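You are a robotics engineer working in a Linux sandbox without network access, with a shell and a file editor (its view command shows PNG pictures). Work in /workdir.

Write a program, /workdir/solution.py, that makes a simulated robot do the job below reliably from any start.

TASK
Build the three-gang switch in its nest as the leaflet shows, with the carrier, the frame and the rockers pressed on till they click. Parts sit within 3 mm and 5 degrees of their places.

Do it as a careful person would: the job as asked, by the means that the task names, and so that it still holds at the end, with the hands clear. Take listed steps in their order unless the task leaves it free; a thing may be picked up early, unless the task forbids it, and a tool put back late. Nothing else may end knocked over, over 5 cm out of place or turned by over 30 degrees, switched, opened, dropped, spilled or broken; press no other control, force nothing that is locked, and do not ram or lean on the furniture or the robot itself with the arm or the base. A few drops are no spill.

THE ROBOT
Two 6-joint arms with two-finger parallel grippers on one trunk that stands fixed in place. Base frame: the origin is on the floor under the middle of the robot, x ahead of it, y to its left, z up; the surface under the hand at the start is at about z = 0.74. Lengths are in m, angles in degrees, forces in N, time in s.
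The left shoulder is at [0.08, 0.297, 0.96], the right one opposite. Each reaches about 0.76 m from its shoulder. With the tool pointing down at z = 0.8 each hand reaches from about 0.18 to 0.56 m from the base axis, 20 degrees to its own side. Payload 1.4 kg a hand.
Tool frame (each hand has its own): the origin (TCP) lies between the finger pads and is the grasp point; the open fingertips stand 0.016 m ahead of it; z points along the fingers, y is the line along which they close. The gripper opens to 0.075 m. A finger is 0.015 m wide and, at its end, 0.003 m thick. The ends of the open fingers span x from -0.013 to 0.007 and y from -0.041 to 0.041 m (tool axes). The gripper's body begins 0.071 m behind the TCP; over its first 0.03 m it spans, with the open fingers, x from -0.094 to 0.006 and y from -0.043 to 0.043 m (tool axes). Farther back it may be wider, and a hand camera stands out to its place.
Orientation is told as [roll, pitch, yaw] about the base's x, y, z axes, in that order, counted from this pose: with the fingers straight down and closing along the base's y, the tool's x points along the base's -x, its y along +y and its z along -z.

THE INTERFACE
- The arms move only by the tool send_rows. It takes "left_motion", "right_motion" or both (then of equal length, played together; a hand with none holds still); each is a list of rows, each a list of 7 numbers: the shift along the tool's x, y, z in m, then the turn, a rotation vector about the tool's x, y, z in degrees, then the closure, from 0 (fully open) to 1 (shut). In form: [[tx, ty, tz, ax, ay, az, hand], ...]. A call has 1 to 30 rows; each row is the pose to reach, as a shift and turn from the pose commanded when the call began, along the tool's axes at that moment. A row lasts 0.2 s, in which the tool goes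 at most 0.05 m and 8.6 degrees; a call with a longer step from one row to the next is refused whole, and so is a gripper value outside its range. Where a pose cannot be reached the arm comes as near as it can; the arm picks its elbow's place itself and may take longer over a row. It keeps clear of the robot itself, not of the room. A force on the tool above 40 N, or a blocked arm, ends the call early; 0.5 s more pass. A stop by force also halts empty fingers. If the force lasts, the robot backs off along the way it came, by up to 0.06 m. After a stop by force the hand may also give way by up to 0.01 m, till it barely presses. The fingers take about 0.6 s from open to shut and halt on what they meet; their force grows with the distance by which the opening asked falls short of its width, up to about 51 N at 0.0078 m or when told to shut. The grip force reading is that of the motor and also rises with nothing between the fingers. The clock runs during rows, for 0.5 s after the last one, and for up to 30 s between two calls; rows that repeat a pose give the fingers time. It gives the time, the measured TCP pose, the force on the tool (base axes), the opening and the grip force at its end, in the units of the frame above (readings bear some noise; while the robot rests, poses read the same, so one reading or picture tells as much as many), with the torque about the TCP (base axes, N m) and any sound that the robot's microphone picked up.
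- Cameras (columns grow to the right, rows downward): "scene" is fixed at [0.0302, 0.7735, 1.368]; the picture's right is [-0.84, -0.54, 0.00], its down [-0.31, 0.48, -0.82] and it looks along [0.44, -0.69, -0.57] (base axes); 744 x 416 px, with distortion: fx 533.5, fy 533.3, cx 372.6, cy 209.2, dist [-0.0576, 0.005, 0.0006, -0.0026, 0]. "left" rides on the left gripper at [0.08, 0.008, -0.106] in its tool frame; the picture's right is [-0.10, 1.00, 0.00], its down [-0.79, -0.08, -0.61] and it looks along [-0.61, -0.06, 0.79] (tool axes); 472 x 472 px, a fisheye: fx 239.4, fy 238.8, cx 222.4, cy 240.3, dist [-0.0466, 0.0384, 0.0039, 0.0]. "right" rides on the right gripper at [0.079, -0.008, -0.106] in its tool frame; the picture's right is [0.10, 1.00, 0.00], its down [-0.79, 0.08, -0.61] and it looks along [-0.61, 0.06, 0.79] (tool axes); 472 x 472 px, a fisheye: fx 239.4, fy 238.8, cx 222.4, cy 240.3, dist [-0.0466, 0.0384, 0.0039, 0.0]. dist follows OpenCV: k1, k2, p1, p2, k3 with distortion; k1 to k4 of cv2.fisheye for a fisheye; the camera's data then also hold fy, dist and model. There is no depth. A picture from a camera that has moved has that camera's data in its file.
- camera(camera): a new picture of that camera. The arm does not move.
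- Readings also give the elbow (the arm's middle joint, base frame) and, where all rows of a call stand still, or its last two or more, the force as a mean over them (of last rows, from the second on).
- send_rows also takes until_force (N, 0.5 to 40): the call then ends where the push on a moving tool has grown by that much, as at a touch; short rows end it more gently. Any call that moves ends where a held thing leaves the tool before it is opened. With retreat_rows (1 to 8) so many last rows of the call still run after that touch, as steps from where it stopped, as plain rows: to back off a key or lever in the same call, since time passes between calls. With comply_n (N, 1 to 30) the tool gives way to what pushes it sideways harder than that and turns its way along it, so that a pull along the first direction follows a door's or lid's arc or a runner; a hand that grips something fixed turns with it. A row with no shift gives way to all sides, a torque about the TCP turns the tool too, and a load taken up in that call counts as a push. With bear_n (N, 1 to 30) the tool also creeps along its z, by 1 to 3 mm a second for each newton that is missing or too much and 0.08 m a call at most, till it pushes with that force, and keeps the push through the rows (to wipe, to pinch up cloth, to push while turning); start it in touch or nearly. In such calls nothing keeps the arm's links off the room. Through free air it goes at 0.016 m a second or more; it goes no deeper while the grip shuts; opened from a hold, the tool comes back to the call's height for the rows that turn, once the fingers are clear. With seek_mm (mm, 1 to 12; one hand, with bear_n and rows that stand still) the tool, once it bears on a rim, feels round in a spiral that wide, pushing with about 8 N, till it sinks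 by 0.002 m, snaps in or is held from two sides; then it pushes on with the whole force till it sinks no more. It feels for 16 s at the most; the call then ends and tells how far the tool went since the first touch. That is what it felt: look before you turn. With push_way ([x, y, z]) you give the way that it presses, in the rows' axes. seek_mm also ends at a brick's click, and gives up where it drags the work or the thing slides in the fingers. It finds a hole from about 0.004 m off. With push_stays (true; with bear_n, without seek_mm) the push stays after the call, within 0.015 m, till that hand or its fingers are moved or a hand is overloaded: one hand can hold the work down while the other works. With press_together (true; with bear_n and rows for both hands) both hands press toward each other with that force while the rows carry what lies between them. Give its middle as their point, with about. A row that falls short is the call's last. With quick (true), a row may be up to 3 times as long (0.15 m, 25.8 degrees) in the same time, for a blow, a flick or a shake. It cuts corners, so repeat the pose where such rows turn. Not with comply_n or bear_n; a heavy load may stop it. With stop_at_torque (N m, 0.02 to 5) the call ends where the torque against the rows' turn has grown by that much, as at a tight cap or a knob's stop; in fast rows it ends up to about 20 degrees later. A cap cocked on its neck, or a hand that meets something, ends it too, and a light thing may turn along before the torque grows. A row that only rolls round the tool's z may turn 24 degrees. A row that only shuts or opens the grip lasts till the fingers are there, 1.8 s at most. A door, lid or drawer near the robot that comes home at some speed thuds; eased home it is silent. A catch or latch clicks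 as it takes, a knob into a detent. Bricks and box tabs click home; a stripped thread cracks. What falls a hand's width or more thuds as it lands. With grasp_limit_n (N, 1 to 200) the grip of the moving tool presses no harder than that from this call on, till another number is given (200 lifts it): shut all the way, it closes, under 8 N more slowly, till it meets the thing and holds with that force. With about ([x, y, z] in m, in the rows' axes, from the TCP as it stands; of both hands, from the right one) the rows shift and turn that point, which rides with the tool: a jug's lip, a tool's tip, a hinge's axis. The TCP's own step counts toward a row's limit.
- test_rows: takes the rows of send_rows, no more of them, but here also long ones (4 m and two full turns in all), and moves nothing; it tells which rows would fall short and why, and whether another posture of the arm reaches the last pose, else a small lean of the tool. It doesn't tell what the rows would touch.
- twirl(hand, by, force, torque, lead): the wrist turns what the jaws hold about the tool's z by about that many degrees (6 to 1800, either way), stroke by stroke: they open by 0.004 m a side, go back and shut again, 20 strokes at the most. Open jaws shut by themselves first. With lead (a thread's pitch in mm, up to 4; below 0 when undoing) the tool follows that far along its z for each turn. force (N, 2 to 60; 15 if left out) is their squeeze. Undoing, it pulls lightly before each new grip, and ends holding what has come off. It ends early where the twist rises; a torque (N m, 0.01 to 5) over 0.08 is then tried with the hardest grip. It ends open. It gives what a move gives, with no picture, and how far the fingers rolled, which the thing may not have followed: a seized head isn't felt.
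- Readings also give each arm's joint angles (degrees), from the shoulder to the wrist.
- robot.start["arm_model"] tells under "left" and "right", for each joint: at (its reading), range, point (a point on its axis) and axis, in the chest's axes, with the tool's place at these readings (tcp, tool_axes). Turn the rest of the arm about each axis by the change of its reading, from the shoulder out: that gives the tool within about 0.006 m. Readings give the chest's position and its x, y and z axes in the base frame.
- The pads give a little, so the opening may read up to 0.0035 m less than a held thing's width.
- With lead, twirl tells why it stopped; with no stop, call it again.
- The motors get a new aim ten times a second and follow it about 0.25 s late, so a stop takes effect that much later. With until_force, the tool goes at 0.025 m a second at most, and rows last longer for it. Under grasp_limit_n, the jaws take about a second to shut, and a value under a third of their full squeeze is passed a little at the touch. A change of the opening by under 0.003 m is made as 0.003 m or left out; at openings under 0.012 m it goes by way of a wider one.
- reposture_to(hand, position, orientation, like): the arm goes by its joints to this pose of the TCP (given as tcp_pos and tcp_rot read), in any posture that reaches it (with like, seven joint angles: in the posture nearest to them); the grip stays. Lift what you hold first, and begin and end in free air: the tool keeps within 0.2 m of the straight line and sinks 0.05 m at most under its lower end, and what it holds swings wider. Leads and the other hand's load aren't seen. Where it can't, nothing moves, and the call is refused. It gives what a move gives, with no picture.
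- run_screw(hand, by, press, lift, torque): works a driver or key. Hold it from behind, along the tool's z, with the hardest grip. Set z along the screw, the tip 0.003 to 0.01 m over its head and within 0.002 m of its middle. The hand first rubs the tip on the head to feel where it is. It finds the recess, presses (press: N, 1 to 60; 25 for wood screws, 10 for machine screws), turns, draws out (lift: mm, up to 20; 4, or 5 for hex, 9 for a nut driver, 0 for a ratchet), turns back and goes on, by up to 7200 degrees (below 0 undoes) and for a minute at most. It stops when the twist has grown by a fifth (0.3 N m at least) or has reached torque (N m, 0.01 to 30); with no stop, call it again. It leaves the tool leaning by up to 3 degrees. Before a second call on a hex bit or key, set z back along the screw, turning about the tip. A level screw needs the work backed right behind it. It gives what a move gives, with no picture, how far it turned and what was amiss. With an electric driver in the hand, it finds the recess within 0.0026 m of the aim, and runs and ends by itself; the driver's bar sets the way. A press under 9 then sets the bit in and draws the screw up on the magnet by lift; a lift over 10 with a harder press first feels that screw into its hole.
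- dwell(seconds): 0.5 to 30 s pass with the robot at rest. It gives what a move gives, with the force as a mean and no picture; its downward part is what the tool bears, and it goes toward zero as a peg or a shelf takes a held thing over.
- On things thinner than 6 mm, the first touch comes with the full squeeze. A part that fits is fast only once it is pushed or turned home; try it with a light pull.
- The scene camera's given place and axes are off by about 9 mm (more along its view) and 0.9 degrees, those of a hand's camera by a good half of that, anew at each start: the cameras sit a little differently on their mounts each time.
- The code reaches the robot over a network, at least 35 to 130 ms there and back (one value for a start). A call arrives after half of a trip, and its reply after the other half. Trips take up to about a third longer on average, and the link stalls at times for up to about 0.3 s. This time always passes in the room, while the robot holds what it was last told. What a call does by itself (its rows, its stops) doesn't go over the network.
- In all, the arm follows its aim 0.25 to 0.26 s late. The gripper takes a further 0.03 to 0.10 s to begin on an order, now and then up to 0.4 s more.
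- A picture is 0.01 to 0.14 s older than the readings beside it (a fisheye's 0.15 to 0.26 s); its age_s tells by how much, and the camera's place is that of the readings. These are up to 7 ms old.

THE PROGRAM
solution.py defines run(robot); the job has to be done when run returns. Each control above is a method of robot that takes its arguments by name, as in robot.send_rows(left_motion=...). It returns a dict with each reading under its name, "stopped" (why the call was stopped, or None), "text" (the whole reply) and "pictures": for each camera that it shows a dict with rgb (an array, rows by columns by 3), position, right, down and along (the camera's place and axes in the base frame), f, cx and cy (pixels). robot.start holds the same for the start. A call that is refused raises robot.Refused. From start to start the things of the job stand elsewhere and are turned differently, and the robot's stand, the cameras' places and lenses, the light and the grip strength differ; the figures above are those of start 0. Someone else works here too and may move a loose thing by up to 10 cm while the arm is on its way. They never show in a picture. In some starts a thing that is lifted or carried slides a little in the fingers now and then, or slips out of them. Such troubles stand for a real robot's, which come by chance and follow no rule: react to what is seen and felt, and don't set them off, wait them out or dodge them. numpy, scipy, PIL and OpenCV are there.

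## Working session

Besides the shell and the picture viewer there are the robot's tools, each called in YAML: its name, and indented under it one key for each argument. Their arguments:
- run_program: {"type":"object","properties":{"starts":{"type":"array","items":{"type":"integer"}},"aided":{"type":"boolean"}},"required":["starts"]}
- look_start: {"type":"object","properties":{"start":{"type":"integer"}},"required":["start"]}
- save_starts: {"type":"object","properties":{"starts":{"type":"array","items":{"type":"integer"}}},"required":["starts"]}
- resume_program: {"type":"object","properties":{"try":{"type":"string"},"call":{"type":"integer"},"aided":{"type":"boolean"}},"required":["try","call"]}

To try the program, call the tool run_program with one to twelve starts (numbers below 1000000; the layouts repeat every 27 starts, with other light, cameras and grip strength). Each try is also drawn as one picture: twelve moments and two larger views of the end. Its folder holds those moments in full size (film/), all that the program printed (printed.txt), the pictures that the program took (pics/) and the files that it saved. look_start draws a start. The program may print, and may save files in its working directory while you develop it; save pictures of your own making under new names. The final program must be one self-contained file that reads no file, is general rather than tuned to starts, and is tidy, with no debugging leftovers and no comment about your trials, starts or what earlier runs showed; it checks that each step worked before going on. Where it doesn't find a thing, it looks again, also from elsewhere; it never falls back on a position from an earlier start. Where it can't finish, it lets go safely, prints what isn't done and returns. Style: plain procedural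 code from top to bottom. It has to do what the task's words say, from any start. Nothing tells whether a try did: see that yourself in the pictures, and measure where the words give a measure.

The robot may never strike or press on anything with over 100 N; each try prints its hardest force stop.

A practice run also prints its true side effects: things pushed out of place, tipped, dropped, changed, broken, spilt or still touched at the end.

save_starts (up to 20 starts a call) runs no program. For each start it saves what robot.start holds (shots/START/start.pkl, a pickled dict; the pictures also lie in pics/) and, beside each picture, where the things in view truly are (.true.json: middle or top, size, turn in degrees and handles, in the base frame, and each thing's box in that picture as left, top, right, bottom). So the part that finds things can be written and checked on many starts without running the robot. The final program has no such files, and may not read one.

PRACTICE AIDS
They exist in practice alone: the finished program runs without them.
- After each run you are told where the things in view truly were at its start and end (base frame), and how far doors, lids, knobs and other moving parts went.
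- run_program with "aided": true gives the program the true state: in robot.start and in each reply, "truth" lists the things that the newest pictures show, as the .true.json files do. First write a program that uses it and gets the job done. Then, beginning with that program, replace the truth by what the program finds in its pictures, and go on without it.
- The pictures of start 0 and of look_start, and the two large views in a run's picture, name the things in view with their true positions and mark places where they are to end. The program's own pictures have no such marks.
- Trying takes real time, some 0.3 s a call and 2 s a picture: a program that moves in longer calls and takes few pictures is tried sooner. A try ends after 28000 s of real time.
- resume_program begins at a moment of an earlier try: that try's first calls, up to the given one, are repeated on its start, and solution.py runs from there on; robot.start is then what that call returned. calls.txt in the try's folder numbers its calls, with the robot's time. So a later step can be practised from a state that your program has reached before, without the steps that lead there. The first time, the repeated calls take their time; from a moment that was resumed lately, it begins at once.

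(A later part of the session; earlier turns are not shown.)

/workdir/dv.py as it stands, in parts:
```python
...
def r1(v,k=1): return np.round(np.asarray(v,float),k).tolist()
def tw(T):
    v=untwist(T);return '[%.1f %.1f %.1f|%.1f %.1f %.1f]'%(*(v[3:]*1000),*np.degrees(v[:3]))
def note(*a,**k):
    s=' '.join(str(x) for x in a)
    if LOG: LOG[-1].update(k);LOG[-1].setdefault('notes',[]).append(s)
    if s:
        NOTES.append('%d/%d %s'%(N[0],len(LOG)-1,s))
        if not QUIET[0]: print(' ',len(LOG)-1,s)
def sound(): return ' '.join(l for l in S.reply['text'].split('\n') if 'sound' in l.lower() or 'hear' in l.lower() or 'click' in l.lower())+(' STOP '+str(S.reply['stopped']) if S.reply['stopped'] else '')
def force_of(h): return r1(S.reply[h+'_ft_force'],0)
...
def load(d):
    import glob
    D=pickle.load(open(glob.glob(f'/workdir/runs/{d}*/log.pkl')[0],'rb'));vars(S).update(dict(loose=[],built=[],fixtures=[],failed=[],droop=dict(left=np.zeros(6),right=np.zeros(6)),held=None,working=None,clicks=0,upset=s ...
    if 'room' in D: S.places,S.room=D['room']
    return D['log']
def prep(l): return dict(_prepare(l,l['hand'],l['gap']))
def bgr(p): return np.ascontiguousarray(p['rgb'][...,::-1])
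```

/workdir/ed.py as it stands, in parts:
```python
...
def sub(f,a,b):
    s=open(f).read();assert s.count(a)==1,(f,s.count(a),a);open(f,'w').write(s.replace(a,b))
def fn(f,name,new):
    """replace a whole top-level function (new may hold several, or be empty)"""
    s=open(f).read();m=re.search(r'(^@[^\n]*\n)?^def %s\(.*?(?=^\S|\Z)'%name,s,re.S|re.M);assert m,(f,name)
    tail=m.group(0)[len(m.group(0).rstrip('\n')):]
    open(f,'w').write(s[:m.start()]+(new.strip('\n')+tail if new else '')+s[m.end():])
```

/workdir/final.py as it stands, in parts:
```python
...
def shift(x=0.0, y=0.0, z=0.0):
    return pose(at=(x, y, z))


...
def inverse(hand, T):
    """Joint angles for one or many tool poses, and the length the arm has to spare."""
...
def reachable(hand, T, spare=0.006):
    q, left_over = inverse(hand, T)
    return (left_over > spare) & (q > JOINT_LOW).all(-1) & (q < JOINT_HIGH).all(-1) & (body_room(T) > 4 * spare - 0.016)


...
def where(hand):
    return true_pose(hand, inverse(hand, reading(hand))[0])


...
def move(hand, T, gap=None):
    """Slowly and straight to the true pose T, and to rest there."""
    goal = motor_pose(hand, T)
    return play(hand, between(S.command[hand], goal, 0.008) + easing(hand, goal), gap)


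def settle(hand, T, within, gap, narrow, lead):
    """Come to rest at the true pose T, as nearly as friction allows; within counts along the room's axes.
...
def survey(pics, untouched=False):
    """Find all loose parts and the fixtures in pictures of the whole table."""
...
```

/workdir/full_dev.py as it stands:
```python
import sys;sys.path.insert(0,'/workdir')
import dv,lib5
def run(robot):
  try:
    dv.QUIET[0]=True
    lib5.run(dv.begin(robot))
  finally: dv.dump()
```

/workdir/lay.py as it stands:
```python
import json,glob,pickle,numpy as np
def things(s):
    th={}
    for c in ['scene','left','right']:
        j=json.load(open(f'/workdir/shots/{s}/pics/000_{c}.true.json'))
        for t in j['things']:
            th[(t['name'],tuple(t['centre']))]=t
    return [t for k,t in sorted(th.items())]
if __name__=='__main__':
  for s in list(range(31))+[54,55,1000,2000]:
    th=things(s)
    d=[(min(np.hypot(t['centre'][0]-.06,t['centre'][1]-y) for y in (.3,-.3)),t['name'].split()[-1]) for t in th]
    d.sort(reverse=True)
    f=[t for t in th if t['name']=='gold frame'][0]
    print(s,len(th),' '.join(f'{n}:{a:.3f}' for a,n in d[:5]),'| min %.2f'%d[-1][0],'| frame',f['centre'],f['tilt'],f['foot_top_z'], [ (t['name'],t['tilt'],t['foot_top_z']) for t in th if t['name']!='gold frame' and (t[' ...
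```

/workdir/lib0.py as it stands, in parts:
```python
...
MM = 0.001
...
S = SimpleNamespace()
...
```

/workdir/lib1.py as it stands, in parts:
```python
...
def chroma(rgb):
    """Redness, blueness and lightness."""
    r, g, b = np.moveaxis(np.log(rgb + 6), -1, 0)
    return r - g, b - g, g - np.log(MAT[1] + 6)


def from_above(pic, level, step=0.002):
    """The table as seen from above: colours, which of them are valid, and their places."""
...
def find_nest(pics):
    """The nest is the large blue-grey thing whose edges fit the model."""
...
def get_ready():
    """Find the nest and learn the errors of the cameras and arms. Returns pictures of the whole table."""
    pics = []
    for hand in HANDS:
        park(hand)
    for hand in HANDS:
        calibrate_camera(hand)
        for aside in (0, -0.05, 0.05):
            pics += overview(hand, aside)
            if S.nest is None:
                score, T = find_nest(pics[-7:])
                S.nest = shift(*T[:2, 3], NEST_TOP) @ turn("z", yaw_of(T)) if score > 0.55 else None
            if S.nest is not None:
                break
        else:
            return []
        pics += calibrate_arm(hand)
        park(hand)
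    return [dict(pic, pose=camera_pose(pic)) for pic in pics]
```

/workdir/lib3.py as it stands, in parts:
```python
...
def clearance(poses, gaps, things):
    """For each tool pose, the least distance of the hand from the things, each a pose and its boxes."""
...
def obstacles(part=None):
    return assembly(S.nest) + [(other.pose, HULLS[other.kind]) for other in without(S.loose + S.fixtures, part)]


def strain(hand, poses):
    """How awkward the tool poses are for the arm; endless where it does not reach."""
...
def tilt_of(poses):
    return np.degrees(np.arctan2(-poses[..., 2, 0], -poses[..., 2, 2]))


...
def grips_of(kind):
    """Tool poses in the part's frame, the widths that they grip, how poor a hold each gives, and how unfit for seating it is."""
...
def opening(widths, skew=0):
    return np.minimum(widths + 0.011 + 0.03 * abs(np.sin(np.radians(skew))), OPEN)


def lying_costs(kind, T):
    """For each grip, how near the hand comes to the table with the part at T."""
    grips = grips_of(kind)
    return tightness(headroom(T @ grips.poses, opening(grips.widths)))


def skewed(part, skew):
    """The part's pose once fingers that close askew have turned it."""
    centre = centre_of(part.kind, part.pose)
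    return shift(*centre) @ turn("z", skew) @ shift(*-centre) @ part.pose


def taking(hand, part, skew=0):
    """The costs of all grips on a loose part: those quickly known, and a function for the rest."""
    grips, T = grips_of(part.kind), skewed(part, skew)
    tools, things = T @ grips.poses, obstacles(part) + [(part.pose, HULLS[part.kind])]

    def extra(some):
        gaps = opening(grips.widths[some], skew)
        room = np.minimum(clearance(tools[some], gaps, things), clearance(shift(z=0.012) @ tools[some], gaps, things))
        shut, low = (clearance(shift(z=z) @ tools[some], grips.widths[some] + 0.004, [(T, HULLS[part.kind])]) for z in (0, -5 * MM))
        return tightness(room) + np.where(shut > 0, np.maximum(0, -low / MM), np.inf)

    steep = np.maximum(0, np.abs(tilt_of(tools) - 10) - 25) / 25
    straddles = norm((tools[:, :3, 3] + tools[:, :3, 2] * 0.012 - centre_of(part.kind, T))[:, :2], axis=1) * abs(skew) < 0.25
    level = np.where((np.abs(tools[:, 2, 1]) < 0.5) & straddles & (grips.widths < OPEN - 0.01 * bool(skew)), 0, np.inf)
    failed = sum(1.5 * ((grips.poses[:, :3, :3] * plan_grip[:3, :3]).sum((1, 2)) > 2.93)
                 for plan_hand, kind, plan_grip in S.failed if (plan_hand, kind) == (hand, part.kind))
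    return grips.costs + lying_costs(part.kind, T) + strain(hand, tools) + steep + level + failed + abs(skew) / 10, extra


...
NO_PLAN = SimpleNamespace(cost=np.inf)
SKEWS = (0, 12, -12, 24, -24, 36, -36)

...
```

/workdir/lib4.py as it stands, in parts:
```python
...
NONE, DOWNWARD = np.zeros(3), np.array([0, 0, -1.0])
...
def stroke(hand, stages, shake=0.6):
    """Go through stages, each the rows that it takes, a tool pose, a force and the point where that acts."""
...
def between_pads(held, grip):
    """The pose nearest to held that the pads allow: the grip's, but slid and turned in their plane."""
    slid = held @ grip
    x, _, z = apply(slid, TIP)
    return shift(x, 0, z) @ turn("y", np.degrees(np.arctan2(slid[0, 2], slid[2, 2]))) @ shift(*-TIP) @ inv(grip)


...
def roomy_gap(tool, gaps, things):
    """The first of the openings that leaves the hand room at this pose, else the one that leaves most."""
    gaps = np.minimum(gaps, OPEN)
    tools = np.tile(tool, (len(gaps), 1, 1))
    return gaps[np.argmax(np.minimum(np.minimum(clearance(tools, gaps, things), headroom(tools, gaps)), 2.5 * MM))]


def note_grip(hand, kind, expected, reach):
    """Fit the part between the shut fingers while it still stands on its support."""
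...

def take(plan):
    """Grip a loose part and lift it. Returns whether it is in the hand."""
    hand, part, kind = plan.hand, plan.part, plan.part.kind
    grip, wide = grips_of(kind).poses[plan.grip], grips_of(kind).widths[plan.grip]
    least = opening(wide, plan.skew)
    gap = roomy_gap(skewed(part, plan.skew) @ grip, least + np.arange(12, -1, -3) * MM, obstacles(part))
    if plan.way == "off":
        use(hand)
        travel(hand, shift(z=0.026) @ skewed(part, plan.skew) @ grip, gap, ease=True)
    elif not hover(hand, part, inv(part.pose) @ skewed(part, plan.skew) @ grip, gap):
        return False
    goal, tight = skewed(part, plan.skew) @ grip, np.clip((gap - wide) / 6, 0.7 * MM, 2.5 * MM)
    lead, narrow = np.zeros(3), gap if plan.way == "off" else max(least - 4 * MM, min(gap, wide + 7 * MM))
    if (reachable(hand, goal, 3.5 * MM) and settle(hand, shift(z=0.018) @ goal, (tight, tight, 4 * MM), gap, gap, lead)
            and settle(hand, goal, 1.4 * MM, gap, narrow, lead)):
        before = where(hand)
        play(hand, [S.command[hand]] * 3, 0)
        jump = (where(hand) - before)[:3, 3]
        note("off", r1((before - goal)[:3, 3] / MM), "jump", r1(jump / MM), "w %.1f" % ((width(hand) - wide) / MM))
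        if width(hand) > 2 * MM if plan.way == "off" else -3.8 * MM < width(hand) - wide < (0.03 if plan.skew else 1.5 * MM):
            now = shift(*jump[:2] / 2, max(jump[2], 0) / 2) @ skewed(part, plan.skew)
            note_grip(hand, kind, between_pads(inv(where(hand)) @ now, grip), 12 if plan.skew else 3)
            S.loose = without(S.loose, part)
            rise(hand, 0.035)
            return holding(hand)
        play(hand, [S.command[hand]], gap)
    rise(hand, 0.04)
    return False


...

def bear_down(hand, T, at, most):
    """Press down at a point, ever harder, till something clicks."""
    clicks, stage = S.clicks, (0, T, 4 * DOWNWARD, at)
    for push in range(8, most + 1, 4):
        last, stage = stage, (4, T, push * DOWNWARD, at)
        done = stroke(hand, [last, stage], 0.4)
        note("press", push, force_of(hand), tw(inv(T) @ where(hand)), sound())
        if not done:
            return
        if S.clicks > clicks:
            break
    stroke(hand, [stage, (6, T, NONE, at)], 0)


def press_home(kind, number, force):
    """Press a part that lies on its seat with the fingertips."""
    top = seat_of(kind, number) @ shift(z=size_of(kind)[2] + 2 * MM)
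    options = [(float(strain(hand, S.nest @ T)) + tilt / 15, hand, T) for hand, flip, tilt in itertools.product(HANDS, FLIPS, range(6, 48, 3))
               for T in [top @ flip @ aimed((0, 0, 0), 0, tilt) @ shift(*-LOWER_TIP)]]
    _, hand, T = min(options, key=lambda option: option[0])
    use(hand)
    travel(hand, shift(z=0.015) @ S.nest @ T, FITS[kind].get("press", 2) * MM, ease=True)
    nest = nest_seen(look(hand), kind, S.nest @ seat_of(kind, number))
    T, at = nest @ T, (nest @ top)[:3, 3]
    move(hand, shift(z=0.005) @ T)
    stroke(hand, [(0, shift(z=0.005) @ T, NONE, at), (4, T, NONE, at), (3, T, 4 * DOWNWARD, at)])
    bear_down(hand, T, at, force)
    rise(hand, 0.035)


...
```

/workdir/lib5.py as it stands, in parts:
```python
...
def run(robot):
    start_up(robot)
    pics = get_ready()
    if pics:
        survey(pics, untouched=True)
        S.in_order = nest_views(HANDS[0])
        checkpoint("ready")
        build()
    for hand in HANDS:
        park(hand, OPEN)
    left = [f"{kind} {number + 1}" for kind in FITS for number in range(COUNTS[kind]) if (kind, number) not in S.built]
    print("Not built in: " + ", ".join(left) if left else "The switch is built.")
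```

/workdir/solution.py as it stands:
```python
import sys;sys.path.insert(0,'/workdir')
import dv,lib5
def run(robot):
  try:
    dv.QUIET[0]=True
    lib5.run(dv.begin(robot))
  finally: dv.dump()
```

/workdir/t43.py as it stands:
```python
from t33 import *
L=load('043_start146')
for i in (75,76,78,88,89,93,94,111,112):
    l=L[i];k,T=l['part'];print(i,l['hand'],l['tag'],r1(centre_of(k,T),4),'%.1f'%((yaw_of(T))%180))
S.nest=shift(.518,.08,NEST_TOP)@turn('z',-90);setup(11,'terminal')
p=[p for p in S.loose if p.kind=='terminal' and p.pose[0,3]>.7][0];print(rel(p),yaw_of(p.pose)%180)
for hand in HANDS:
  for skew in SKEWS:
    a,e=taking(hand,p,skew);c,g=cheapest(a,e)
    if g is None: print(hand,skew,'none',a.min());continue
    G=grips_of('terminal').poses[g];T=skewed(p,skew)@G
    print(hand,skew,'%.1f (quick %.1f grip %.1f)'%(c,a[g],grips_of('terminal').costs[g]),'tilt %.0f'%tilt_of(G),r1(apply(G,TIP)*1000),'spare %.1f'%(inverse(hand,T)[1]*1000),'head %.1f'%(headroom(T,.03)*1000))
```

```bash
cd /workdir; python - <<'E'
from ed import *
sub('lib3.py',"SKEWS = (0, 12, -12, 24, -24, 36, -36)","SKEWS = (0, 8, -8, 15, -15, 21, -21, 28, -28, 36, -36)")
sub('lib3.py',"""    steep = np.maximum(0, np.abs(tilt_of(tools) - 10) - 25) / 25
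""","""    steep = np.maximum(0, np.abs(tilt_of(tools) - 10) - 25) / 25
    stretched = np.maximum(0, 10 * MM - inverse(hand, tools)[1]) / (2 * MM)
""")
sub('lib3.py',"""    return grips.costs + lying_costs(part.kind, T) + strain(hand, tools) + steep + level + failed + abs(skew) / 10, extra
""","""    awkward = strain(hand, tools) + steep + stretched + abs(skew) / 10
    return grips.costs + lying_costs(part.kind, T) + awkward + level + failed, extra
""")
sub('lib4.py',"""def take(plan):""","""def reachable_skew(plan, gap):
    \"\"\"The skew nearest to the planned one at which the hand has reach and room for the part as it lies now, or None.\"\"\"
    for more in (0, 3, -3, 6, -6, 9, -9, 12, -12):
        tool = skewed(plan.part, plan.skew + more) @ grips_of(plan.part.kind).poses[plan.grip]
        if reachable(plan.hand, tool, 4 * MM) and (not more or clearance(tool[None], gap, obstacles(plan.part))[0] > 0):
            return plan.skew + more
    return None


def take(plan):""")
sub('lib4.py',"""    goal, tight = skewed(part, plan.skew) @ grip, np.clip((gap - wide) / 6, 0.7 * MM, 2.5 * MM)
    lead, narrow = np.zeros(3), gap if plan.way == "off" else max(least - 4 * MM, min(gap, wide + 7 * MM))
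    if (reachable(hand, goal, 3.5 * MM) and settle(hand, shift(z=0.018) @ goal, (tight, tight, 4 * MM), gap, gap, lead)
            and settle(hand, goal, 1.4 * MM, gap, narrow, lead)):
""","""    skew = reachable_skew(plan, gap)
    note("skew", skew) if skew != plan.skew else None
    if skew is None:
        return False
    goal, tight = skewed(part, skew) @ grip, np.clip((gap - wide) / 6, 0.7 * MM, 2.5 * MM)
    lead, narrow = np.zeros(3), gap if plan.way == "off" else min(gap, max(opening(wide, skew) - 4 * MM, wide + 7 * MM))
    if (settle(hand, shift(z=0.018) @ goal, (tight, tight, 4 * MM), gap, gap, lead)
            and settle(hand, goal, 1.4 * MM, gap, narrow, lead)):
""")
sub('lib4.py',"(0.03 if plan.skew else 1.5 * MM)","(0.03 if skew else 1.5 * MM)")
sub('lib4.py',"""@ skewed(part, plan.skew)
            note_grip(hand, kind, between_pads(inv(where(hand)) @ now, grip), 12 if plan.skew else 3)""","""@ skewed(part, skew)
            note_grip(hand, kind, between_pads(inv(where(hand)) @ now, grip), 12 if abs(skew) > 6 else 3)""")
sub('lib4.py',"""    least = opening(wide, plan.skew)
    gap = roomy_gap(skewed(part, plan.skew) @ grip, least + np.arange(12, -1, -3) * MM, obstacles(part))
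""","""    gap = roomy_gap(skewed(part, plan.skew) @ grip, opening(wide, plan.skew) + np.arange(12, -1, -3) * MM, obstacles(part))
""")
fn('lib4.py','bear_down','''
def bear_down(hand, T, at, most):
    """Come down on a point and press it ever harder, till something clicks."""
    clicks, stages = S.clicks, [(0, shift(z=0.005) @ T, NONE, at), (4, T, NONE, at), (3, T, 4 * DOWNWARD, at)]
    move(hand, stages[0][1])
    stroke(hand, stages)
    for push in range(8, most + 1, 4):
        stages.append((4, T, push * DOWNWARD, at))
        done = stroke(hand, stages[-2:], 0.4)
        note("press", push, force_of(hand), tw(inv(T) @ where(hand)), sound())
        if not done:
            return
        if S.clicks > clicks:
            break
    stroke(hand, [stages[-1], (6, T, NONE, at)], 0)
''')
sub('lib4.py',"""    T, at = nest @ T, (nest @ top)[:3, 3]
    move(hand, shift(z=0.005) @ T)
    stroke(hand, [(0, shift(z=0.005) @ T, NONE, at), (4, T, NONE, at), (3, T, 4 * DOWNWARD, at)])
    bear_down(hand, T, at, force)
""","""    bear_down(hand, nest @ T, (nest @ top)[:3, 3], force)
""")
sub('lib1.py','''    """Find the nest and learn the errors of the cameras and arms. Returns pictures of the whole table."""''','''    """Find the nest and learn the errors of the cameras and arms. Returns pictures of the whole table, if it found the nest."""''')
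sub('lib5.py',"""        survey(pics, untouched=True)
""","""        survey(pics, untouched=True)
        pics.clear()
""")
E
python t43.py | tail -22 | head -11; for k in terminal contact lamp bar; do echo $k; python t33.py $k "range(27)" 7; done
```

```text
left 0 none inf
left 8 4.8 (quick 4.6 grip 2.1) tilt 54 [-0.0, -2.3, 9.0] spare 9.8 head 3.3
left -8 none inf
left 15 11.6 (quick 6.7 grip 3.8) tilt 51 [-0.0, -4.7, 10.5] spare 10.2 head 5.1
left -15 none inf
left 21 none 4.701522572748252
left -21 none inf
left 28 none 5.339592964326661
left -28 none 11.136648772628622
left 36 none 6.148502601477134
left -36 none 7.017374255570476
terminal
1 0  [0.66, 0.19] d0.606 rel -28 5.1 l sk0 way 180 tilt 36 tip [-3.0, 0.0, 10.5] -> [0.4, 0.06] -165 up 1.0
2 0  [0.64, -0.04] d0.629 rel -12 5.3 r sk0 way 180 tilt 39 tip [-3.0, 0.0, 10.5] -> [0.42, 0.14] -135 up 1.0
3 0  [0.7, 0.19] d0.651 rel -61 5.8 l sk0 way 90 tilt 48 tip [0.0, 4.7, 10.5] -> [0.48, 0.18] -75 up 1.0
3 2  [0.65, 0.11] d0.615 rel -15 5.5 l sk0 way 0 tilt 36 tip [3.0, 0.0, 10.5] -> [0.48, 0.18] -60 up 1.0
4 0  [0.68, 0.21] d0.632 rel -49 5.8 l sk0 way 90 tilt 48 tip [0.0, 4.7, 10.5] -> [0.42, 0.14] -165 up 1.0
5 0  [0.7, 0.14] d0.661 rel -25 5.8 l sk0 way 180 tilt 48 tip [-3.0, 0.0, 12.0] -> [0.4, 0.06] -165 up 1.0
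7 0  [0.67, 0.15] d0.626 rel -29 5.4 l sk0 way 0 tilt 39 tip [3.0, 0.0, 10.5] -> [0.38, 0.12] -90 up 1.0
8 0  [0.7, 0.43] d0.655 rel -27 5.9 l sk0 way 180 tilt 45 tip [-3.0, 0.0, 12.0] -> [0.4, 0.02] 180 up 1.0
10 0  [0.6, 0.07] d0.585 rel  11 5.0 l sk0 way 180 tilt 33 tip [-3.0, 0.0, 10.5] -> [0.4, 0.08] -165 up 1.0
11 0  [0.7, 0.04] d0.695 rel  59 8.3 l sk8 way 90 tilt 54 tip [-0.0, -2.3, 9.0] -> [0.4, 0.06] -165 up 1.0
13 0  [0.51, -0.03] d0.520 rel -88 10.1 r sk36 way -90 tilt 33 tip [-0.0, -4.7, 16.5] 
14 0  [0.62, 0.28] d0.560 rel -20 4.8 l sk-8 way -90 tilt 30 tip [-0.0, -4.7, 13.5] 
15 2  [0.5, 0.1] d0.481 rel -20 7.9 l sk0 way 0 tilt 3 tip [-9.0, 0.0, 13.5] -> [0.4, 0.08] -105 up 1.0
16 0  [0.6, 0.12] d0.573 rel -29 4.8 l sk-8 way 90 tilt 30 tip [0.0, 4.7, 13.5] 
17 0  [0.71, -0.1] d0.684 rel  74 6.0 r sk0 way 90 tilt 54 tip [0.0, 4.7, 12.0] -> [0.4, 0.12] -60 up 1.0
19 0  [0.62, 0.05] d0.617 rel -37 5.4 l sk0 way 0 tilt 39 tip [3.0, 0.0, 10.5] -> [0.34, 0.04] -105 up 1.0
22 0  [0.68, -0.02] d0.683 rel -80 6.1 r sk0 way -90 tilt 51 tip [-0.0, -4.7, 12.0] -> [0.3, 0.12] 165 up 1.0
25 0  [0.67, 0.17] d0.625 rel -49 5.7 l sk0 way 90 tilt 45 tip [0.0, 4.7, 12.0] -> [0.4, 0.18] -165 up 1.0
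25 2  [0.63, 0.11] d0.599 rel   0 5.4 l sk0 way 0 tilt 33 tip [3.0, 0.0, 10.5] -> [0.4, 0.18] -75 up 1.0
26 0  [0.56, 0.13] d0.533 rel  -4 4.2 l sk-8 way -90 tilt 21 tip [0.0, 0.0, 12.0] 
contact
2 0  [0.69, -0.13] d0.653 rel  -7 5.6 r sk0 way 0 tilt 45 tip [5.3, 0.0, 13.5] -> [0.3, 0.04] 135 up 1.0
3 2  [0.28, 0.16] d0.262 rel -39 5.6 l sk21 way -90 tilt 18 tip [0.0, 0.0, 12.0] 
4 0  [0.68, 0.17] d0.637 rel  -0 5.4 l sk0 way 0 tilt 42 tip [5.3, 0.0, 13.5] -> [0.32, 0.12] -90 up 1.0
10 0  [0.48, 0.04] d0.492 rel  62 11.1 l sk-28 way 0 tilt 36 tip [0.0, 0.0, 16.5] -> [0.4, 0.08] -90 up 1.0
12 2  [0.54, 0.05] d0.538 rel -26 NONE
13 0  [0.66, 0.4] d0.613 rel  37 5.4 l sk0 way 0 tilt 42 tip [5.3, 0.0, 13.5] -> [0.34, -0.02] -90 up 1.0
Still running in the background as job /tmp/bash_jobs.1000/a28c5cee616d (pid 2674).
```

```bash
J=/tmp/bash_jobs.1000/a28c5cee616d; cat $J/rc 2>/dev/null; sed -n '/^contact/,$p' $J/stdout; cat $J/stderr | tail; cd /workdir; grep -n "SKEWS =" lib3.py; grep -n "def reachable_skew\|def bear_down" lib4.py
```

```text
0
contact
2 0  [0.69, -0.13] d0.653 rel  -7 5.6 r sk0 way 0 tilt 45 tip [5.3, 0.0, 13.5] -> [0.3, 0.04] 135 up 1.0
3 2  [0.28, 0.16] d0.262 rel -39 5.6 l sk21 way -90 tilt 18 tip [0.0, 0.0, 12.0] 
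4 0  [0.68, 0.17] d0.637 rel  -0 5.4 l sk0 way 0 tilt 42 tip [5.3, 0.0, 13.5] -> [0.32, 0.12] -90 up 1.0
10 0  [0.48, 0.04] d0.492 rel  62 11.1 l sk-28 way 0 tilt 36 tip [0.0, 0.0, 16.5] -> [0.4, 0.08] -90 up 1.0
12 2  [0.54, 0.05] d0.538 rel -26 NONE
13 0  [0.66, 0.4] d0.613 rel  37 5.4 l sk0 way 0 tilt 42 tip [5.3, 0.0, 13.5] -> [0.34, -0.02] -90 up 1.0
13 2  [0.59, 0.21] d0.536 rel   4 4.6 l sk8 way -90 tilt 27 tip [-0.0, -2.8, 12.0] 
18 0  [0.61, 0.19] d0.565 rel -19 5.0 l sk-8 way 90 tilt 33 tip [0.0, 2.8, 13.5] 
21 0  [0.52, 0.06] d0.515 rel -44 NONE
22 0  [0.66, 0.26] d0.598 rel  33 5.9 l sk15 way 90 tilt 33 tip [0.0, 2.8, 13.5] 
23 0  [0.69, 0.08] d0.669 rel  79 5.5 l sk0 way 90 tilt 48 tip [0.0, 2.8, 12.0] -> [0.42, 0.16] -150 up 1.0
26 0  [0.67, 0.12] d0.631 rel  33 5.5 l sk0 way 180 tilt 42 tip [-5.3, 0.0, 13.5] -> [0.38, 0.12] -150 up 1.0
lamp
0 0  [0.64, 0.03] d0.644 rel  65 7.2 l sk0 way -90 tilt 42 tip [-0.0, -3.0, 10.5] -> [0.42, 0.14] 15 up 1.0
1 0  [0.57, 0.13] d0.533 rel  84 5.4 l sk-8 way 180 tilt 27 tip [-6.0, 0.0, 12.0] 
4 0  [0.64, 0.21] d0.583 rel  62 6.1 l sk-8 way 0 tilt 36 tip [6.0, 0.0, 13.5] 
12 0  [0.49, 0.04] d0.505 rel -27 NONE
17 0  [0.59, 0.34] d0.533 rel -85 5.4 l sk8 way 0 tilt 27 tip [6.0, 0.0, 12.0] 
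21 0  [0.64, 0.01] d0.653 rel -36 7.2 r sk0 way 90 tilt 45 tip [0.0, 3.0, 10.5] -> [0.4, 0.04] -30 up 1.0
24 0  [0.74, 0.24] d0.687 rel   5 7.7 l sk0 way 0 tilt 54 tip [4.0, 0.0, 10.5] -> [0.4, 0.08] -75 up 1.0
bar
3 0  [0.64, 0.18] d0.590 rel  67 6.6 l sk-15 way 0 tilt 36 tip [5.3, 0.0, 13.5] 
5 0  [0.63, 0.14] d0.588 rel -58 5.7 l sk8 way 0 tilt 36 tip [5.3, 0.0, 13.5] 
11 0  [0.73, 0.36] d0.670 rel -58 10.4 l sk28 way 180 tilt 54 tip [-5.3, 0.0, 13.5] -> [0.3, -0.04] 45 up 1.0
15 0  [0.66, 0.13] d0.619 rel -80 9.9 l sk28 way 0 tilt 51 tip [5.3, 0.0, 12.0] -> [0.38, 0.1] 15 up 1.0
19 0  [0.66, 0.07] d0.641 rel -57 8.6 l sk8 way 0 tilt 54 tip [0.0, 0.0, 10.5] -> [0.44, 0.24] -60 up 1.0
26 0  [0.7, 0.22] d0.640 rel -41 6.9 l sk0 way 0 tilt 51 tip [2.7, 0.0, 10.5] -> [0.32, 0.08] -90 up 1.0
197:SKEWS = (0, 8, -8, 15, -15, 21, -21, 28, -28, 36, -36)
157:def reachable_skew(plan, gap):
375:def bear_down(hand, T, at, most):
```

```bash
cd /workdir; python build.py; cp full_dev.py solution.py
```

```text
undefined set()
2143 lines; longest 142
```

run_program:
  starts: [173,175,176,177,178,180,183,185]
  aided: true

```text
start 173: the program ran to its end; ended at 1750 s after 705 calls; force stops 0; side effects: none; picture: runs/044_start173/film.png
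truly, at the start (base frame, m): common bar middle [0.727, 0.365, 0.749], turned 128.0 degrees; neon lamp block middle [0.314, 0.462, 0.749], turned 52.0 degrees; screw terminal middle [0.406, 0.138, 0.749], turned 110.0 degrees; seesaw contact middle [0.469, 0.252, 0.749], turned 75.0 degrees; plunger toggle middle [0.546, -0.102, 0.753], turned 128.0 degrees; screw terminal middle [0.705, 0.04, 0.749], turned -143.0 degrees; seesaw contact middle [0.368, 0.323, 0.749], turned 53.0 degrees; plunger toggle middle [0.413, -0.095, 0.753], turned 130.0 degrees; screw terminal middle [0.327, 0.251, 0.749], turned -165.0 degrees; seesaw contact middle [0.386, 0.017, 0.749], turned -145.0 degrees; plunger toggle middle [0.601, 0.115, 0.753], turned 0.0 degrees; toggle carrier middle [0.616, 0.236, 0.749], turned 173.0 degrees; gold frame middle [0.54, -0.327, 0.754], turned -123.0 degrees; white rocker middle [0.621, 0.042, 0.746], turned -73.0 degrees; white rocker middle [0.664, 0.156, 0.746], turned 25.0 degrees; white rocker middle [0.473, -0.054, 0.746], turned 24.0 degrees
truly, at the end (base frame, m): toggle carrier middle [0.518, 0.08, 0.769], turned 90.0 degrees; gold frame middle [0.518, 0.08, 0.779], turned -90.0 degrees; white rocker middle [0.518, 0.05, 0.786], turned -90.0 degrees; white rocker middle [0.518, 0.11, 0.786], turned -89.0 degrees; white rocker middle [0.518, 0.08, 0.786], turned -89.0 degrees; frame rest middle [0.547, -0.289, 0.747], turned -96.0 degrees
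The switch is built.

start 175: the program ran to its end; ended at 1741 s after 714 calls; force stops 0; side effects: none; picture: runs/044_start175/film.png
truly, at the start (base frame, m): common bar middle [0.569, 0.375, 0.749], turned -105.0 degrees; neon lamp block middle [0.505, 0.274, 0.749], turned -93.0 degrees; screw terminal middle [0.506, -0.032, 0.749], turned 123.0 degrees; seesaw contact middle [0.664, 0.404, 0.749], turned 47.0 degrees; plunger toggle middle [0.599, 0.031, 0.753], turned -155.0 degrees; screw terminal middle [0.462, 0.19, 0.749], turned 167.0 degrees; seesaw contact middle [0.589, 0.213, 0.749], turned -5.0 degrees; plunger toggle middle [0.542, -0.14, 0.753], turned 88.0 degrees; screw terminal middle [0.409, 0.122, 0.749], turned 180.0 degrees; seesaw contact middle [0.518, 0.447, 0.749], turned -76.0 degrees; plunger toggle middle [0.32, -0.155, 0.753], turned -44.0 degrees; toggle carrier middle [0.418, 0.491, 0.749], turned -40.0 degrees; gold frame middle [0.527, -0.282, 0.753], turned -89.0 degrees; white rocker middle [0.328, 0.151, 0.746], turned 101.0 degrees; white rocker middle [0.396, 0.051, 0.746], turned 128.0 degrees; white rocker middle [0.414, -0.111, 0.746], turned -95.0 degrees
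truly, at the end (base frame, m): toggle carrier middle [0.518, 0.08, 0.769], turned -90.0 degrees; gold frame middle [0.518, 0.08, 0.779], turned 90.0 degrees; white rocker middle [0.518, 0.08, 0.786], turned 91.0 degrees; white rocker middle [0.518, 0.11, 0.786], turned 93.0 degrees; white rocker middle [0.518, 0.05, 0.786], turned -90.0 degrees; frame rest middle [0.508, -0.27, 0.747], turned -90.0 degrees
The switch is built.

start 176: the program ran to its end; ended at 1648 s after 674 calls; force stops 0; side effects: none; picture: runs/044_start176/film.png
truly, at the start (base frame, m): common bar middle [0.354, 0.291, 0.749], turned 168.0 degrees; neon lamp block middle [0.562, 0.252, 0.749], turned 12.0 degrees; screw terminal middle [0.62, 0.284, 0.749], turned 158.0 degrees; seesaw contact middle [0.448, 0.173, 0.749], turned 164.0 degrees; plunger toggle middle [0.52, -0.187, 0.753], turned 141.0 degrees; screw terminal middle [0.344, 0.134, 0.749], turned 70.0 degrees; seesaw contact middle [0.397, 0.057, 0.749], turned 3.0 degrees; plunger toggle middle [0.479, -0.052, 0.753], turned -18.0 degrees; screw terminal middle [0.578, 0.302, 0.749], turned 169.0 degrees; seesaw contact middle [0.39, 0.191, 0.749], turned 156.0 degrees; plunger toggle middle [0.49, -0.098, 0.753], turned -20.0 degrees; toggle carrier middle [0.636, 0.188, 0.749], turned -113.0 degrees; gold frame middle [0.59, -0.375, 0.758], turned 7.0 degrees; white rocker middle [0.528, 0.193, 0.746], turned 81.0 degrees; white rocker middle [0.36, -0.102, 0.746], turned -89.0 degrees; white rocker middle [0.672, 0.036, 0.746], turned 30.0 degrees
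truly, at the end (base frame, m): toggle carrier middle [0.518, 0.03, 0.769], turned -90.0 degrees; gold frame middle [0.518, 0.03, 0.779], turned 90.0 degrees; white rocker middle [0.518, 0.0, 0.786], turned 90.0 degrees; white rocker middle [0.518, 0.03, 0.786], turned -90.0 degrees; white rocker middle [0.517, 0.06, 0.786], turned -90.0 degrees; frame rest middle [0.584, -0.341, 0.747], turned -79.0 degrees
The switch is built.

start 177: the program ran to its end; ended at 88 s after 55 calls; force stops 0; side effects: none; picture: runs/044_start177/film.png
truly, at the start (base frame, m): common bar middle [0.656, 0.132, 0.749], turned -96.0 degrees; screw terminal middle [0.597, 0.176, 0.749], turned 84.0 degrees; seesaw contact middle [0.48, 0.215, 0.749], turned 30.0 degrees; plunger toggle middle [0.333, -0.069, 0.753], turned -160.0 degrees; screw terminal middle [0.398, -0.021, 0.749], turned -176.0 degrees; seesaw contact middle [0.519, 0.193, 0.749], turned 65.0 degrees; plunger toggle middle [0.655, -0.375, 0.753], turned 154.0 degrees; screw terminal middle [0.497, 0.099, 0.749], turned -45.0 degrees; seesaw contact middle [0.415, 0.268, 0.749], turned 10.0 degrees; plunger toggle middle [0.518, -0.164, 0.753], turned -106.0 degrees; toggle carrier middle [0.433, 0.382, 0.749], turned -159.0 degrees; gold frame middle [0.331, -0.343, 0.752], turned -172.0 degrees; white rocker middle [0.447, -0.002, 0.746], turned 99.0 degrees; white rocker middle [0.532, -0.24, 0.746], turned -129.0 degrees; white rocker middle [0.612, -0.05, 0.746], turned 59.0 degrees; switch housing middle [0.518, -0.02, 0.757], turned -90.0 degrees
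truly, at the end (base frame, m): common bar middle [0.656, 0.132, 0.749], turned -96.0 degrees; neon lamp block middle [0.543, 0.126, 0.749], turned -83.0 degrees; screw terminal middle [0.597, 0.176, 0.749], turned 84.0 degrees; seesaw contact middle [0.48, 0.215, 0.749], turned 30.0 degrees; plunger toggle middle [0.333, -0.069, 0.753], turned -160.0 degrees; screw terminal middle [0.398, -0.021, 0.749], turned -176.0 degrees; seesaw contact middle [0.519, 0.193, 0.749], turned 65.0 degrees; plunger toggle middle [0.655, -0.375, 0.753], turned 154.0 degrees; screw terminal middle [0.497, 0.099, 0.749], turned -45.0 degrees; seesaw contact middle [0.415, 0.268, 0.749], turned 10.0 degrees; plunger toggle middle [0.518, -0.164, 0.753], turned -106.0 degrees; toggle carrier middle [0.433, 0.382, 0.749], turned -159.0 degrees; gold frame middle [0.331, -0.343, 0.752], turned -172.0 degrees; white rocker middle [0.447, -0.002, 0.746], turned 99.0 degrees; white rocker middle [0.532, -0.24, 0.746], turned -129.0 degrees; white rocker middle [0.612, -0.05, 0.746], turned 59.0 degrees
Not built in: bar 1, contact 1, contact 2, contact 3, terminal 1, terminal 2, terminal 3, lamp 1, carrier 1, toggle 1, toggle 2, toggle 3, frame 1, rocker 1, rocker 2, rocker 3

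start 178: the program ran to its end; ended at 1781 s after 737 calls; force stops 0; side effects: none; picture: runs/044_start178/film.png
truly, at the start (base frame, m): common bar middle [0.445, 0.138, 0.749], turned 56.0 degrees; neon lamp block middle [0.321, 0.218, 0.749], turned -42.0 degrees; screw terminal middle [0.44, 0.288, 0.749], turned -30.0 degrees; seesaw contact middle [0.617, 0.428, 0.749], turned -34.0 degrees; plunger toggle middle [0.349, 0.122, 0.753], turned 29.0 degrees; screw terminal middle [0.603, 0.118, 0.749], turned -48.0 degrees; seesaw contact middle [0.553, 0.297, 0.749], turned -115.0 degrees; plunger toggle middle [0.657, 0.203, 0.753], turned 150.0 degrees; screw terminal middle [0.368, 0.16, 0.749], turned 52.0 degrees; seesaw contact middle [0.568, 0.24, 0.749], turned -81.0 degrees; plunger toggle middle [0.736, -0.243, 0.753], turned -90.0 degrees; toggle carrier middle [0.317, 0.306, 0.749], turned -109.0 degrees; gold frame middle [0.35, -0.098, 0.744], turned 152.0 degrees; white rocker middle [0.54, -0.157, 0.746], turned -177.0 degrees; white rocker middle [0.521, -0.051, 0.746], turned -115.0 degrees; white rocker middle [0.617, 0.074, 0.746], turned -107.0 degrees
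truly, at the end (base frame, m): toggle carrier middle [0.518, 0.08, 0.769], turned 90.0 degrees; gold frame middle [0.518, 0.08, 0.779], turned 90.0 degrees; white rocker middle [0.518, 0.08, 0.786], turned 91.0 degrees; white rocker middle [0.518, 0.05, 0.786], turned -91.0 degrees; white rocker middle [0.518, 0.11, 0.786], turned -88.0 degrees; frame rest middle [0.508, -0.27, 0.747], turned -90.0 degrees
The switch is built.

start 180: the program ran to its end; ended at 2149 s after 831 calls; force stops 0; side effects: none; picture: runs/044_start180/film.png
truly, at the start (base frame, m): common bar middle [0.498, 0.199, 0.749], turned 39.0 degrees; neon lamp block middle [0.425, 0.092, 0.749], turned -15.0 degrees; screw terminal middle [0.488, 0.373, 0.749], turned 169.0 degrees; seesaw contact middle [0.352, -0.023, 0.749], turned 143.0 degrees; plunger toggle middle [0.65, -0.013, 0.753], turned 17.0 degrees; screw terminal middle [0.541, 0.411, 0.749], turned -100.0 degrees; seesaw contact middle [0.613, 0.186, 0.749], turned -31.0 degrees; plunger toggle middle [0.387, -0.088, 0.753], turned -50.0 degrees; screw terminal middle [0.588, -0.064, 0.749], turned -15.0 degrees; seesaw contact middle [0.439, 0.272, 0.749], turned 119.0 degrees; plunger toggle middle [0.625, -0.279, 0.753], turned -160.0 degrees; toggle carrier middle [0.399, 0.18, 0.749], turned -85.0 degrees; gold frame middle [0.512, -0.213, 0.744], turned -140.0 degrees; white rocker middle [0.376, 0.021, 0.746], turned -89.0 degrees; white rocker middle [0.739, -0.214, 0.746], turned -38.0 degrees; white rocker middle [0.531, -0.107, 0.746], turned 128.0 degrees
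truly, at the end (base frame, m): toggle carrier middle [0.518, 0.03, 0.769], turned -90.0 degrees; gold frame middle [0.518, 0.03, 0.779], turned -90.0 degrees; white rocker middle [0.518, 0.03, 0.786], turned -91.0 degrees; white rocker middle [0.518, 0.06, 0.786], turned -89.0 degrees; white rocker middle [0.518, 0.0, 0.786], turned -92.0 degrees; frame rest middle [0.508, -0.32, 0.747], turned -90.0 degrees
The switch is built.

start 183: the program ran to its end; ended at 1848 s after 718 calls; force stops 0; side effects: none; picture: runs/044_start183/film.png
truly, at the start (base frame, m): common bar middle [0.449, 0.323, 0.749], turned -167.0 degrees; neon lamp block middle [0.643, 0.006, 0.749], turned -63.0 degrees; screw terminal middle [0.453, 0.1, 0.749], turned 137.0 degrees; seesaw contact middle [0.543, -0.217, 0.749], turned 173.0 degrees; plunger toggle middle [0.692, 0.041, 0.753], turned 85.0 degrees; screw terminal middle [0.468, 0.177, 0.749], turned 85.0 degrees; seesaw contact middle [0.368, 0.033, 0.749], turned -168.0 degrees; plunger toggle middle [0.392, -0.119, 0.753], turned 74.0 degrees; screw terminal middle [0.546, -0.182, 0.749], turned -12.0 degrees; seesaw contact middle [0.517, 0.062, 0.749], turned 108.0 degrees; plunger toggle middle [0.554, -0.552, 0.753], turned 65.0 degrees; toggle carrier middle [0.666, 0.254, 0.749], turned -121.0 degrees; gold frame middle [0.348, -0.409, 0.744], turned 97.0 degrees; white rocker middle [0.682, -0.22, 0.746], turned 81.0 degrees; white rocker middle [0.457, -0.338, 0.746], turned 48.0 degrees; white rocker middle [0.527, -0.333, 0.746], turned -117.0 degrees
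truly, at the end (base frame, m): neon lamp block middle [0.518, -0.115, 0.763], turned 90.0 degrees; seesaw contact middle [0.517, -0.1, 0.763], turned 90.0 degrees; plunger toggle middle [0.518, -0.04, 0.773], turned 90.0 degrees; seesaw contact middle [0.518, -0.07, 0.763], turned 90.0 degrees; plunger toggle middle [0.517, -0.07, 0.773], turned 89.0 degrees; plunger toggle middle [0.517, -0.1, 0.773], turned 89.0 degrees; toggle carrier middle [0.518, -0.07, 0.769], turned 90.0 degrees; gold frame middle [0.518, -0.07, 0.779], turned -90.0 degrees; white rocker middle [0.518, -0.04, 0.786], turned 90.0 degrees; white rocker middle [0.518, -0.07, 0.786], turned 89.0 degrees; white rocker middle [0.517, -0.1, 0.786], turned -92.0 degrees; frame rest middle [0.508, -0.42, 0.747], turned -90.0 degrees; toggle holder middle [0.618, -0.27, 0.751], turned -90.0 degrees
The switch is built.

start 185: the program ran to its end; ended at 1813 s after 715 calls; force stops 0; side effects: none; picture: runs/044_start185/film.png
truly, at the start (base frame, m): common bar middle [0.436, 0.296, 0.749], turned 30.0 degrees; neon lamp block middle [0.537, 0.203, 0.749], turned 29.0 degrees; screw terminal middle [0.627, 0.057, 0.749], turned 27.0 degrees; seesaw contact middle [0.69, 0.075, 0.749], turned -121.0 degrees; plunger toggle middle [0.394, -0.3, 0.753], turned -31.0 degrees; screw terminal middle [0.593, 0.193, 0.749], turned 95.0 degrees; seesaw contact middle [0.496, 0.174, 0.749], turned 37.0 degrees; plunger toggle middle [0.689, -0.142, 0.753], turned -107.0 degrees; screw terminal middle [0.363, 0.325, 0.749], turned 27.0 degrees; seesaw contact middle [0.288, 0.103, 0.749], turned -137.0 degrees; plunger toggle middle [0.6, 0.149, 0.753], turned -49.0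 degrees; toggle carrier middle [0.616, 0.369, 0.749], turned -164.0 degrees; gold frame middle [0.476, -0.439, 0.744], turned 147.0 degrees; white rocker middle [0.784, -0.242, 0.746], turned -75.0 degrees; white rocker middle [0.417, 0.069, 0.746], turned 72.0 degrees; white rocker middle [0.402, -0.068, 0.746], turned 94.0 degrees
truly, at the end (base frame, m): toggle carrier middle [0.518, 0.03, 0.769], turned 90.0 degrees; gold frame middle [0.518, 0.03, 0.779], turned -90.0 degrees; white rocker middle [0.518, 0.06, 0.786], turned -88.0 degrees; white rocker middle [0.518, 0.03, 0.786], turned -89.0 degrees; white rocker middle [0.518, 0.0, 0.786], turned 91.0 degrees; frame rest middle [0.508, -0.32, 0.747], turned -90.0 degrees
The switch is built.
```

```bash
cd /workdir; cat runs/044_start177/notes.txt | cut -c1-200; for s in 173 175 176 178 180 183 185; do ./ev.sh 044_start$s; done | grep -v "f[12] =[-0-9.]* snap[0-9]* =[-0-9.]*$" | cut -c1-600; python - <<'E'
from lay import things
for s in (14,11,10): print([(t['centre'],t['yaw']) for t in things(s) if t['name']=='frame rest'])
E
```

```text
11/2 mount 0.85 [0.0 3.0 0.1|-0.0 0.7 -0.2]
#### runs/044_start173
bar0 88/38 c.83 [9.6l sk28 t54>] p.72 w-1.1 s.72 laid@100/41 c.75 [2.7l t18] p.82 w-1.1 s.64 f2 =0.4
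contact2 161/61 c.83 [2.4l t15] p.14 c.00 [NONE] FOUND0.76@171/66 SURVEY[] c.83 [3.7l t33] p.79 w-1.2 s.71 f1 =2.0
terminal0 252/98 c.83 [8.6l t57>] p.87 w-1.4 s.76 laid@268/101 c.79 [2.5l t9] p.86 w-1.0 s.67 f1 =0.1
frame0 497/174 c.82 [7.9r sk-8 t30] p.87 w-1.0 s.76 f4 =0.7 snap20 =-0.4
#### runs/044_start175
ready: 33/13 nest 0.10
contact0 115/46 c.88 [5.7l t48>] p.74 w-1.0 s.68 laid@127/49 c.92 [2.4l t15] p.90 w-1.1 s.74 f1 =0.6
contact2 159/59 c.90 [5.1l t30>] p.87 w-1.0 s.70 laid@171/62 c.88 [2.6l t21] p.91 w-1.2 s.75 n.22 f1 =0.2
terminal0 226/80 c.87 c.91 [5.2r t36] p.95 w-1.2 s.72 f3 =0.3
terminal1 286/100 c.84 [2.7l t12] p.82 w-1.0 s.67 f3 =0.2
toggle0 388/132 c.71 [6.2l t42] p.69 w-11.1 c.41 [NONE] FOUND0.79@411/137 SURVEY[] c.73^-0.0 [9.8r t-57>] p.80 w-0.8 s.79 laid@462/156 c.68^0.4 c.75^0.4 [4.8l t30] p.81 w-0.9 s.57 f2 =0.1
#### runs/044_start176
terminal2 221/79 c.92 [3.0l t15] p.28 c.39 [NONE] SURVEY[('rest',1)] c.93 [5.7l sk-15 t33] p.92 w-1.1 s.73 f1 =0.2
toggle1 450/155 c.77 c.73 [3.6l t27] p.83 w-0.9 s.69 f1 =2.0 =0.4
rocker1 634/207 c.88 c.87 [2.9l t18] p.83 w-1.1 s.78 f1 =1.0 =-0.2
#### runs/044_start178
toggle2 359/122 c.69 [3.9l t27] p.64 p.76 c.48^0.4 [NONE] SURVEY[] c.40 [NONE] SURVEY[] c.41 [NONE] SURVEY[] c.68 [5.8l t33] p.81 w-0.8 s.64 f1 =0.2
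frame0 538/197 c.82 c.83 [4.5l t9] p.82 w-1.2 s.81 f3 =1.0 snap24 =-0.7
#### runs/044_start180
contact1 166/62 c.86 [2.6l t21] p.80 w-1.4 s.74 f4 laid@202/73 c.85 [4.1l t21] p.85 w-1.4 s.70 f1 =0.7
terminal0 233/83 c.83 c.86 [4.1r t30] p.87 w-1.4 s.68 f4 =0.1
terminal2 272/96 c.00 [NONE] SURVEY[] c.77 [3.0l t18] p.87 w-1.2 s.76 f3 =0.1
terminal1 343/124 c.87 [2.8l t15] p.93 w-1.2 s.75 f4 =0.3
toggle0 449/156 c.63 c.70 [6.1r t39] p.76 c.74 [7.7r t42] p.80 c.73 [9.2r t42] p.76 w-1.0 s.70 f1 =-0.2
toggle2 513/171 c.66 [3.4r t24] p.60 w-1.4 s.58 f3 =-0.1
#### runs/044_start183
bar0 88/38 c.79 [5.0l t-0>] p.88 w-0.9 s.68 laid@100/41 c.80 c.80 [2.6r t15] p.89 w-1.2 s.72 f1 !stopped in row 4 (right hand): the hel@131/49 =-0.1
lamp0 310/105 c.78 [6.6l t51>] p.85 w-1.1 s.71 laid@322/108 c.81 c.80 [3.1r t6] p.78 w-1.1 s.65 f1 =0.3
carrier0 360/120 c.91 [5.9l DRAG t35>] p.90 dragged@364/121 c.92 [5.1l t36] p.93 w-1.0 s.90 n.28 f2 =inf n.20 n.19 FOUND1.09@401/133 [4.4r t18>] w-1.0 s.86 laid@411/135 c.94 [2.0r t15] p.94 w-1.0 s.88 f3 =1.1 snap20 =-0.3
#### runs/044_start185
contact0 112/46 c.83 [5.7l t48>] p.72 w-1.3 s.65 laid@128/49 c.90 [2.4l t15] p.83 w-1.1 s.74 f1 =1.0
carrier0 325/108 c.92 [2.6l t21] p.93 w-1.1 s.90 f3 =1.3 snap24 =-0.1
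toggle0 372/122 c.74 [6.9r t45] p.77 c.73 [8.5r t45] p.83 w-0.6 s.59 f1 =0.1
toggle1 440/141 c.81 [4.3r t30] p.76 w-1.1 s.68 f3 =0.3
rocker2 588/183 c.90 [3.6l t24] p0.36 c.00 [NONE] SURVEY[] c.93 [3.7r t27] p.91 w-1.1 s.83 f1 =1.7 =0.5
[]
[]
[]
```

```bash
cd /workdir; cat > t45.py <<'E'
from dv import *
from lib4 import *
L=load('044_start177')
pics=[prep(l) for l in L if l['tag']=='overview']
ims=[]
for k in (3,4,5,11,12,18,19):
    pic=pics[k]
    rgb, valid, places = from_above(pic, NEST_TOP - 0.012)
    red, blue, _ = chroma(rgb)
    mask = cv2.morphologyEx((valid & (red > -0.25) & (red < 0.12) & (blue > -0.03)).astype(np.uint8),cv2.MORPH_CLOSE, np.ones((5, 5)))
    m2=cv2.morphologyEx(mask, cv2.MORPH_OPEN, np.ones((9, 9)))
    _, labels, stats, cen = cv2.connectedComponentsWithStats(m2)
    print(k,S.gains['left'],[(s[4],r1(places[int(c[1]),int(c[0]),:2],2)) for s,c in zip(stats[1:],cen[1:]) if s[4]>500],find_nest([pic])[0])
    im=np.clip(rgb*valid[...,None]*1.5,0,255).astype(np.uint8)[200:480];im2=im.copy();im2[m2[200:480]>0]=(255,0,255)
    if k in(4,5,11): ims.append(np.vstack([im,im2]))
cv2.imwrite('v/a.png',np.hstack([np.hstack(ims)[...,::-1],cv2.resize(bgr(pics[4]),(560,560))]))
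E
python t45.py; python - <<'E'
import sys;sys.path.insert(0,'/workdir')
from dv import *
for d in ('044_start176','044_start173'):
    L=load(d);r=[(l['call'],t['centre'],t['yaw']) for l in L for t in (l['truth'] or []) if t['name']=='frame rest']
    print(d,r[0],r[-1])
E
```

```text
3 [1. 1. 1.] [] 0
4 [1. 1. 1.] [] 0
5 [1. 1. 1.] [] 0
11 [1. 1. 1.] [] 0
12 [1. 1. 1.] [] 0
18 [1. 1. 1.] [] 0
19 [1. 1. 1.] [] 0Traceback (most recent call last):
  File "<stdin>", line 5, in <module>
IndexError: list index out of range
```

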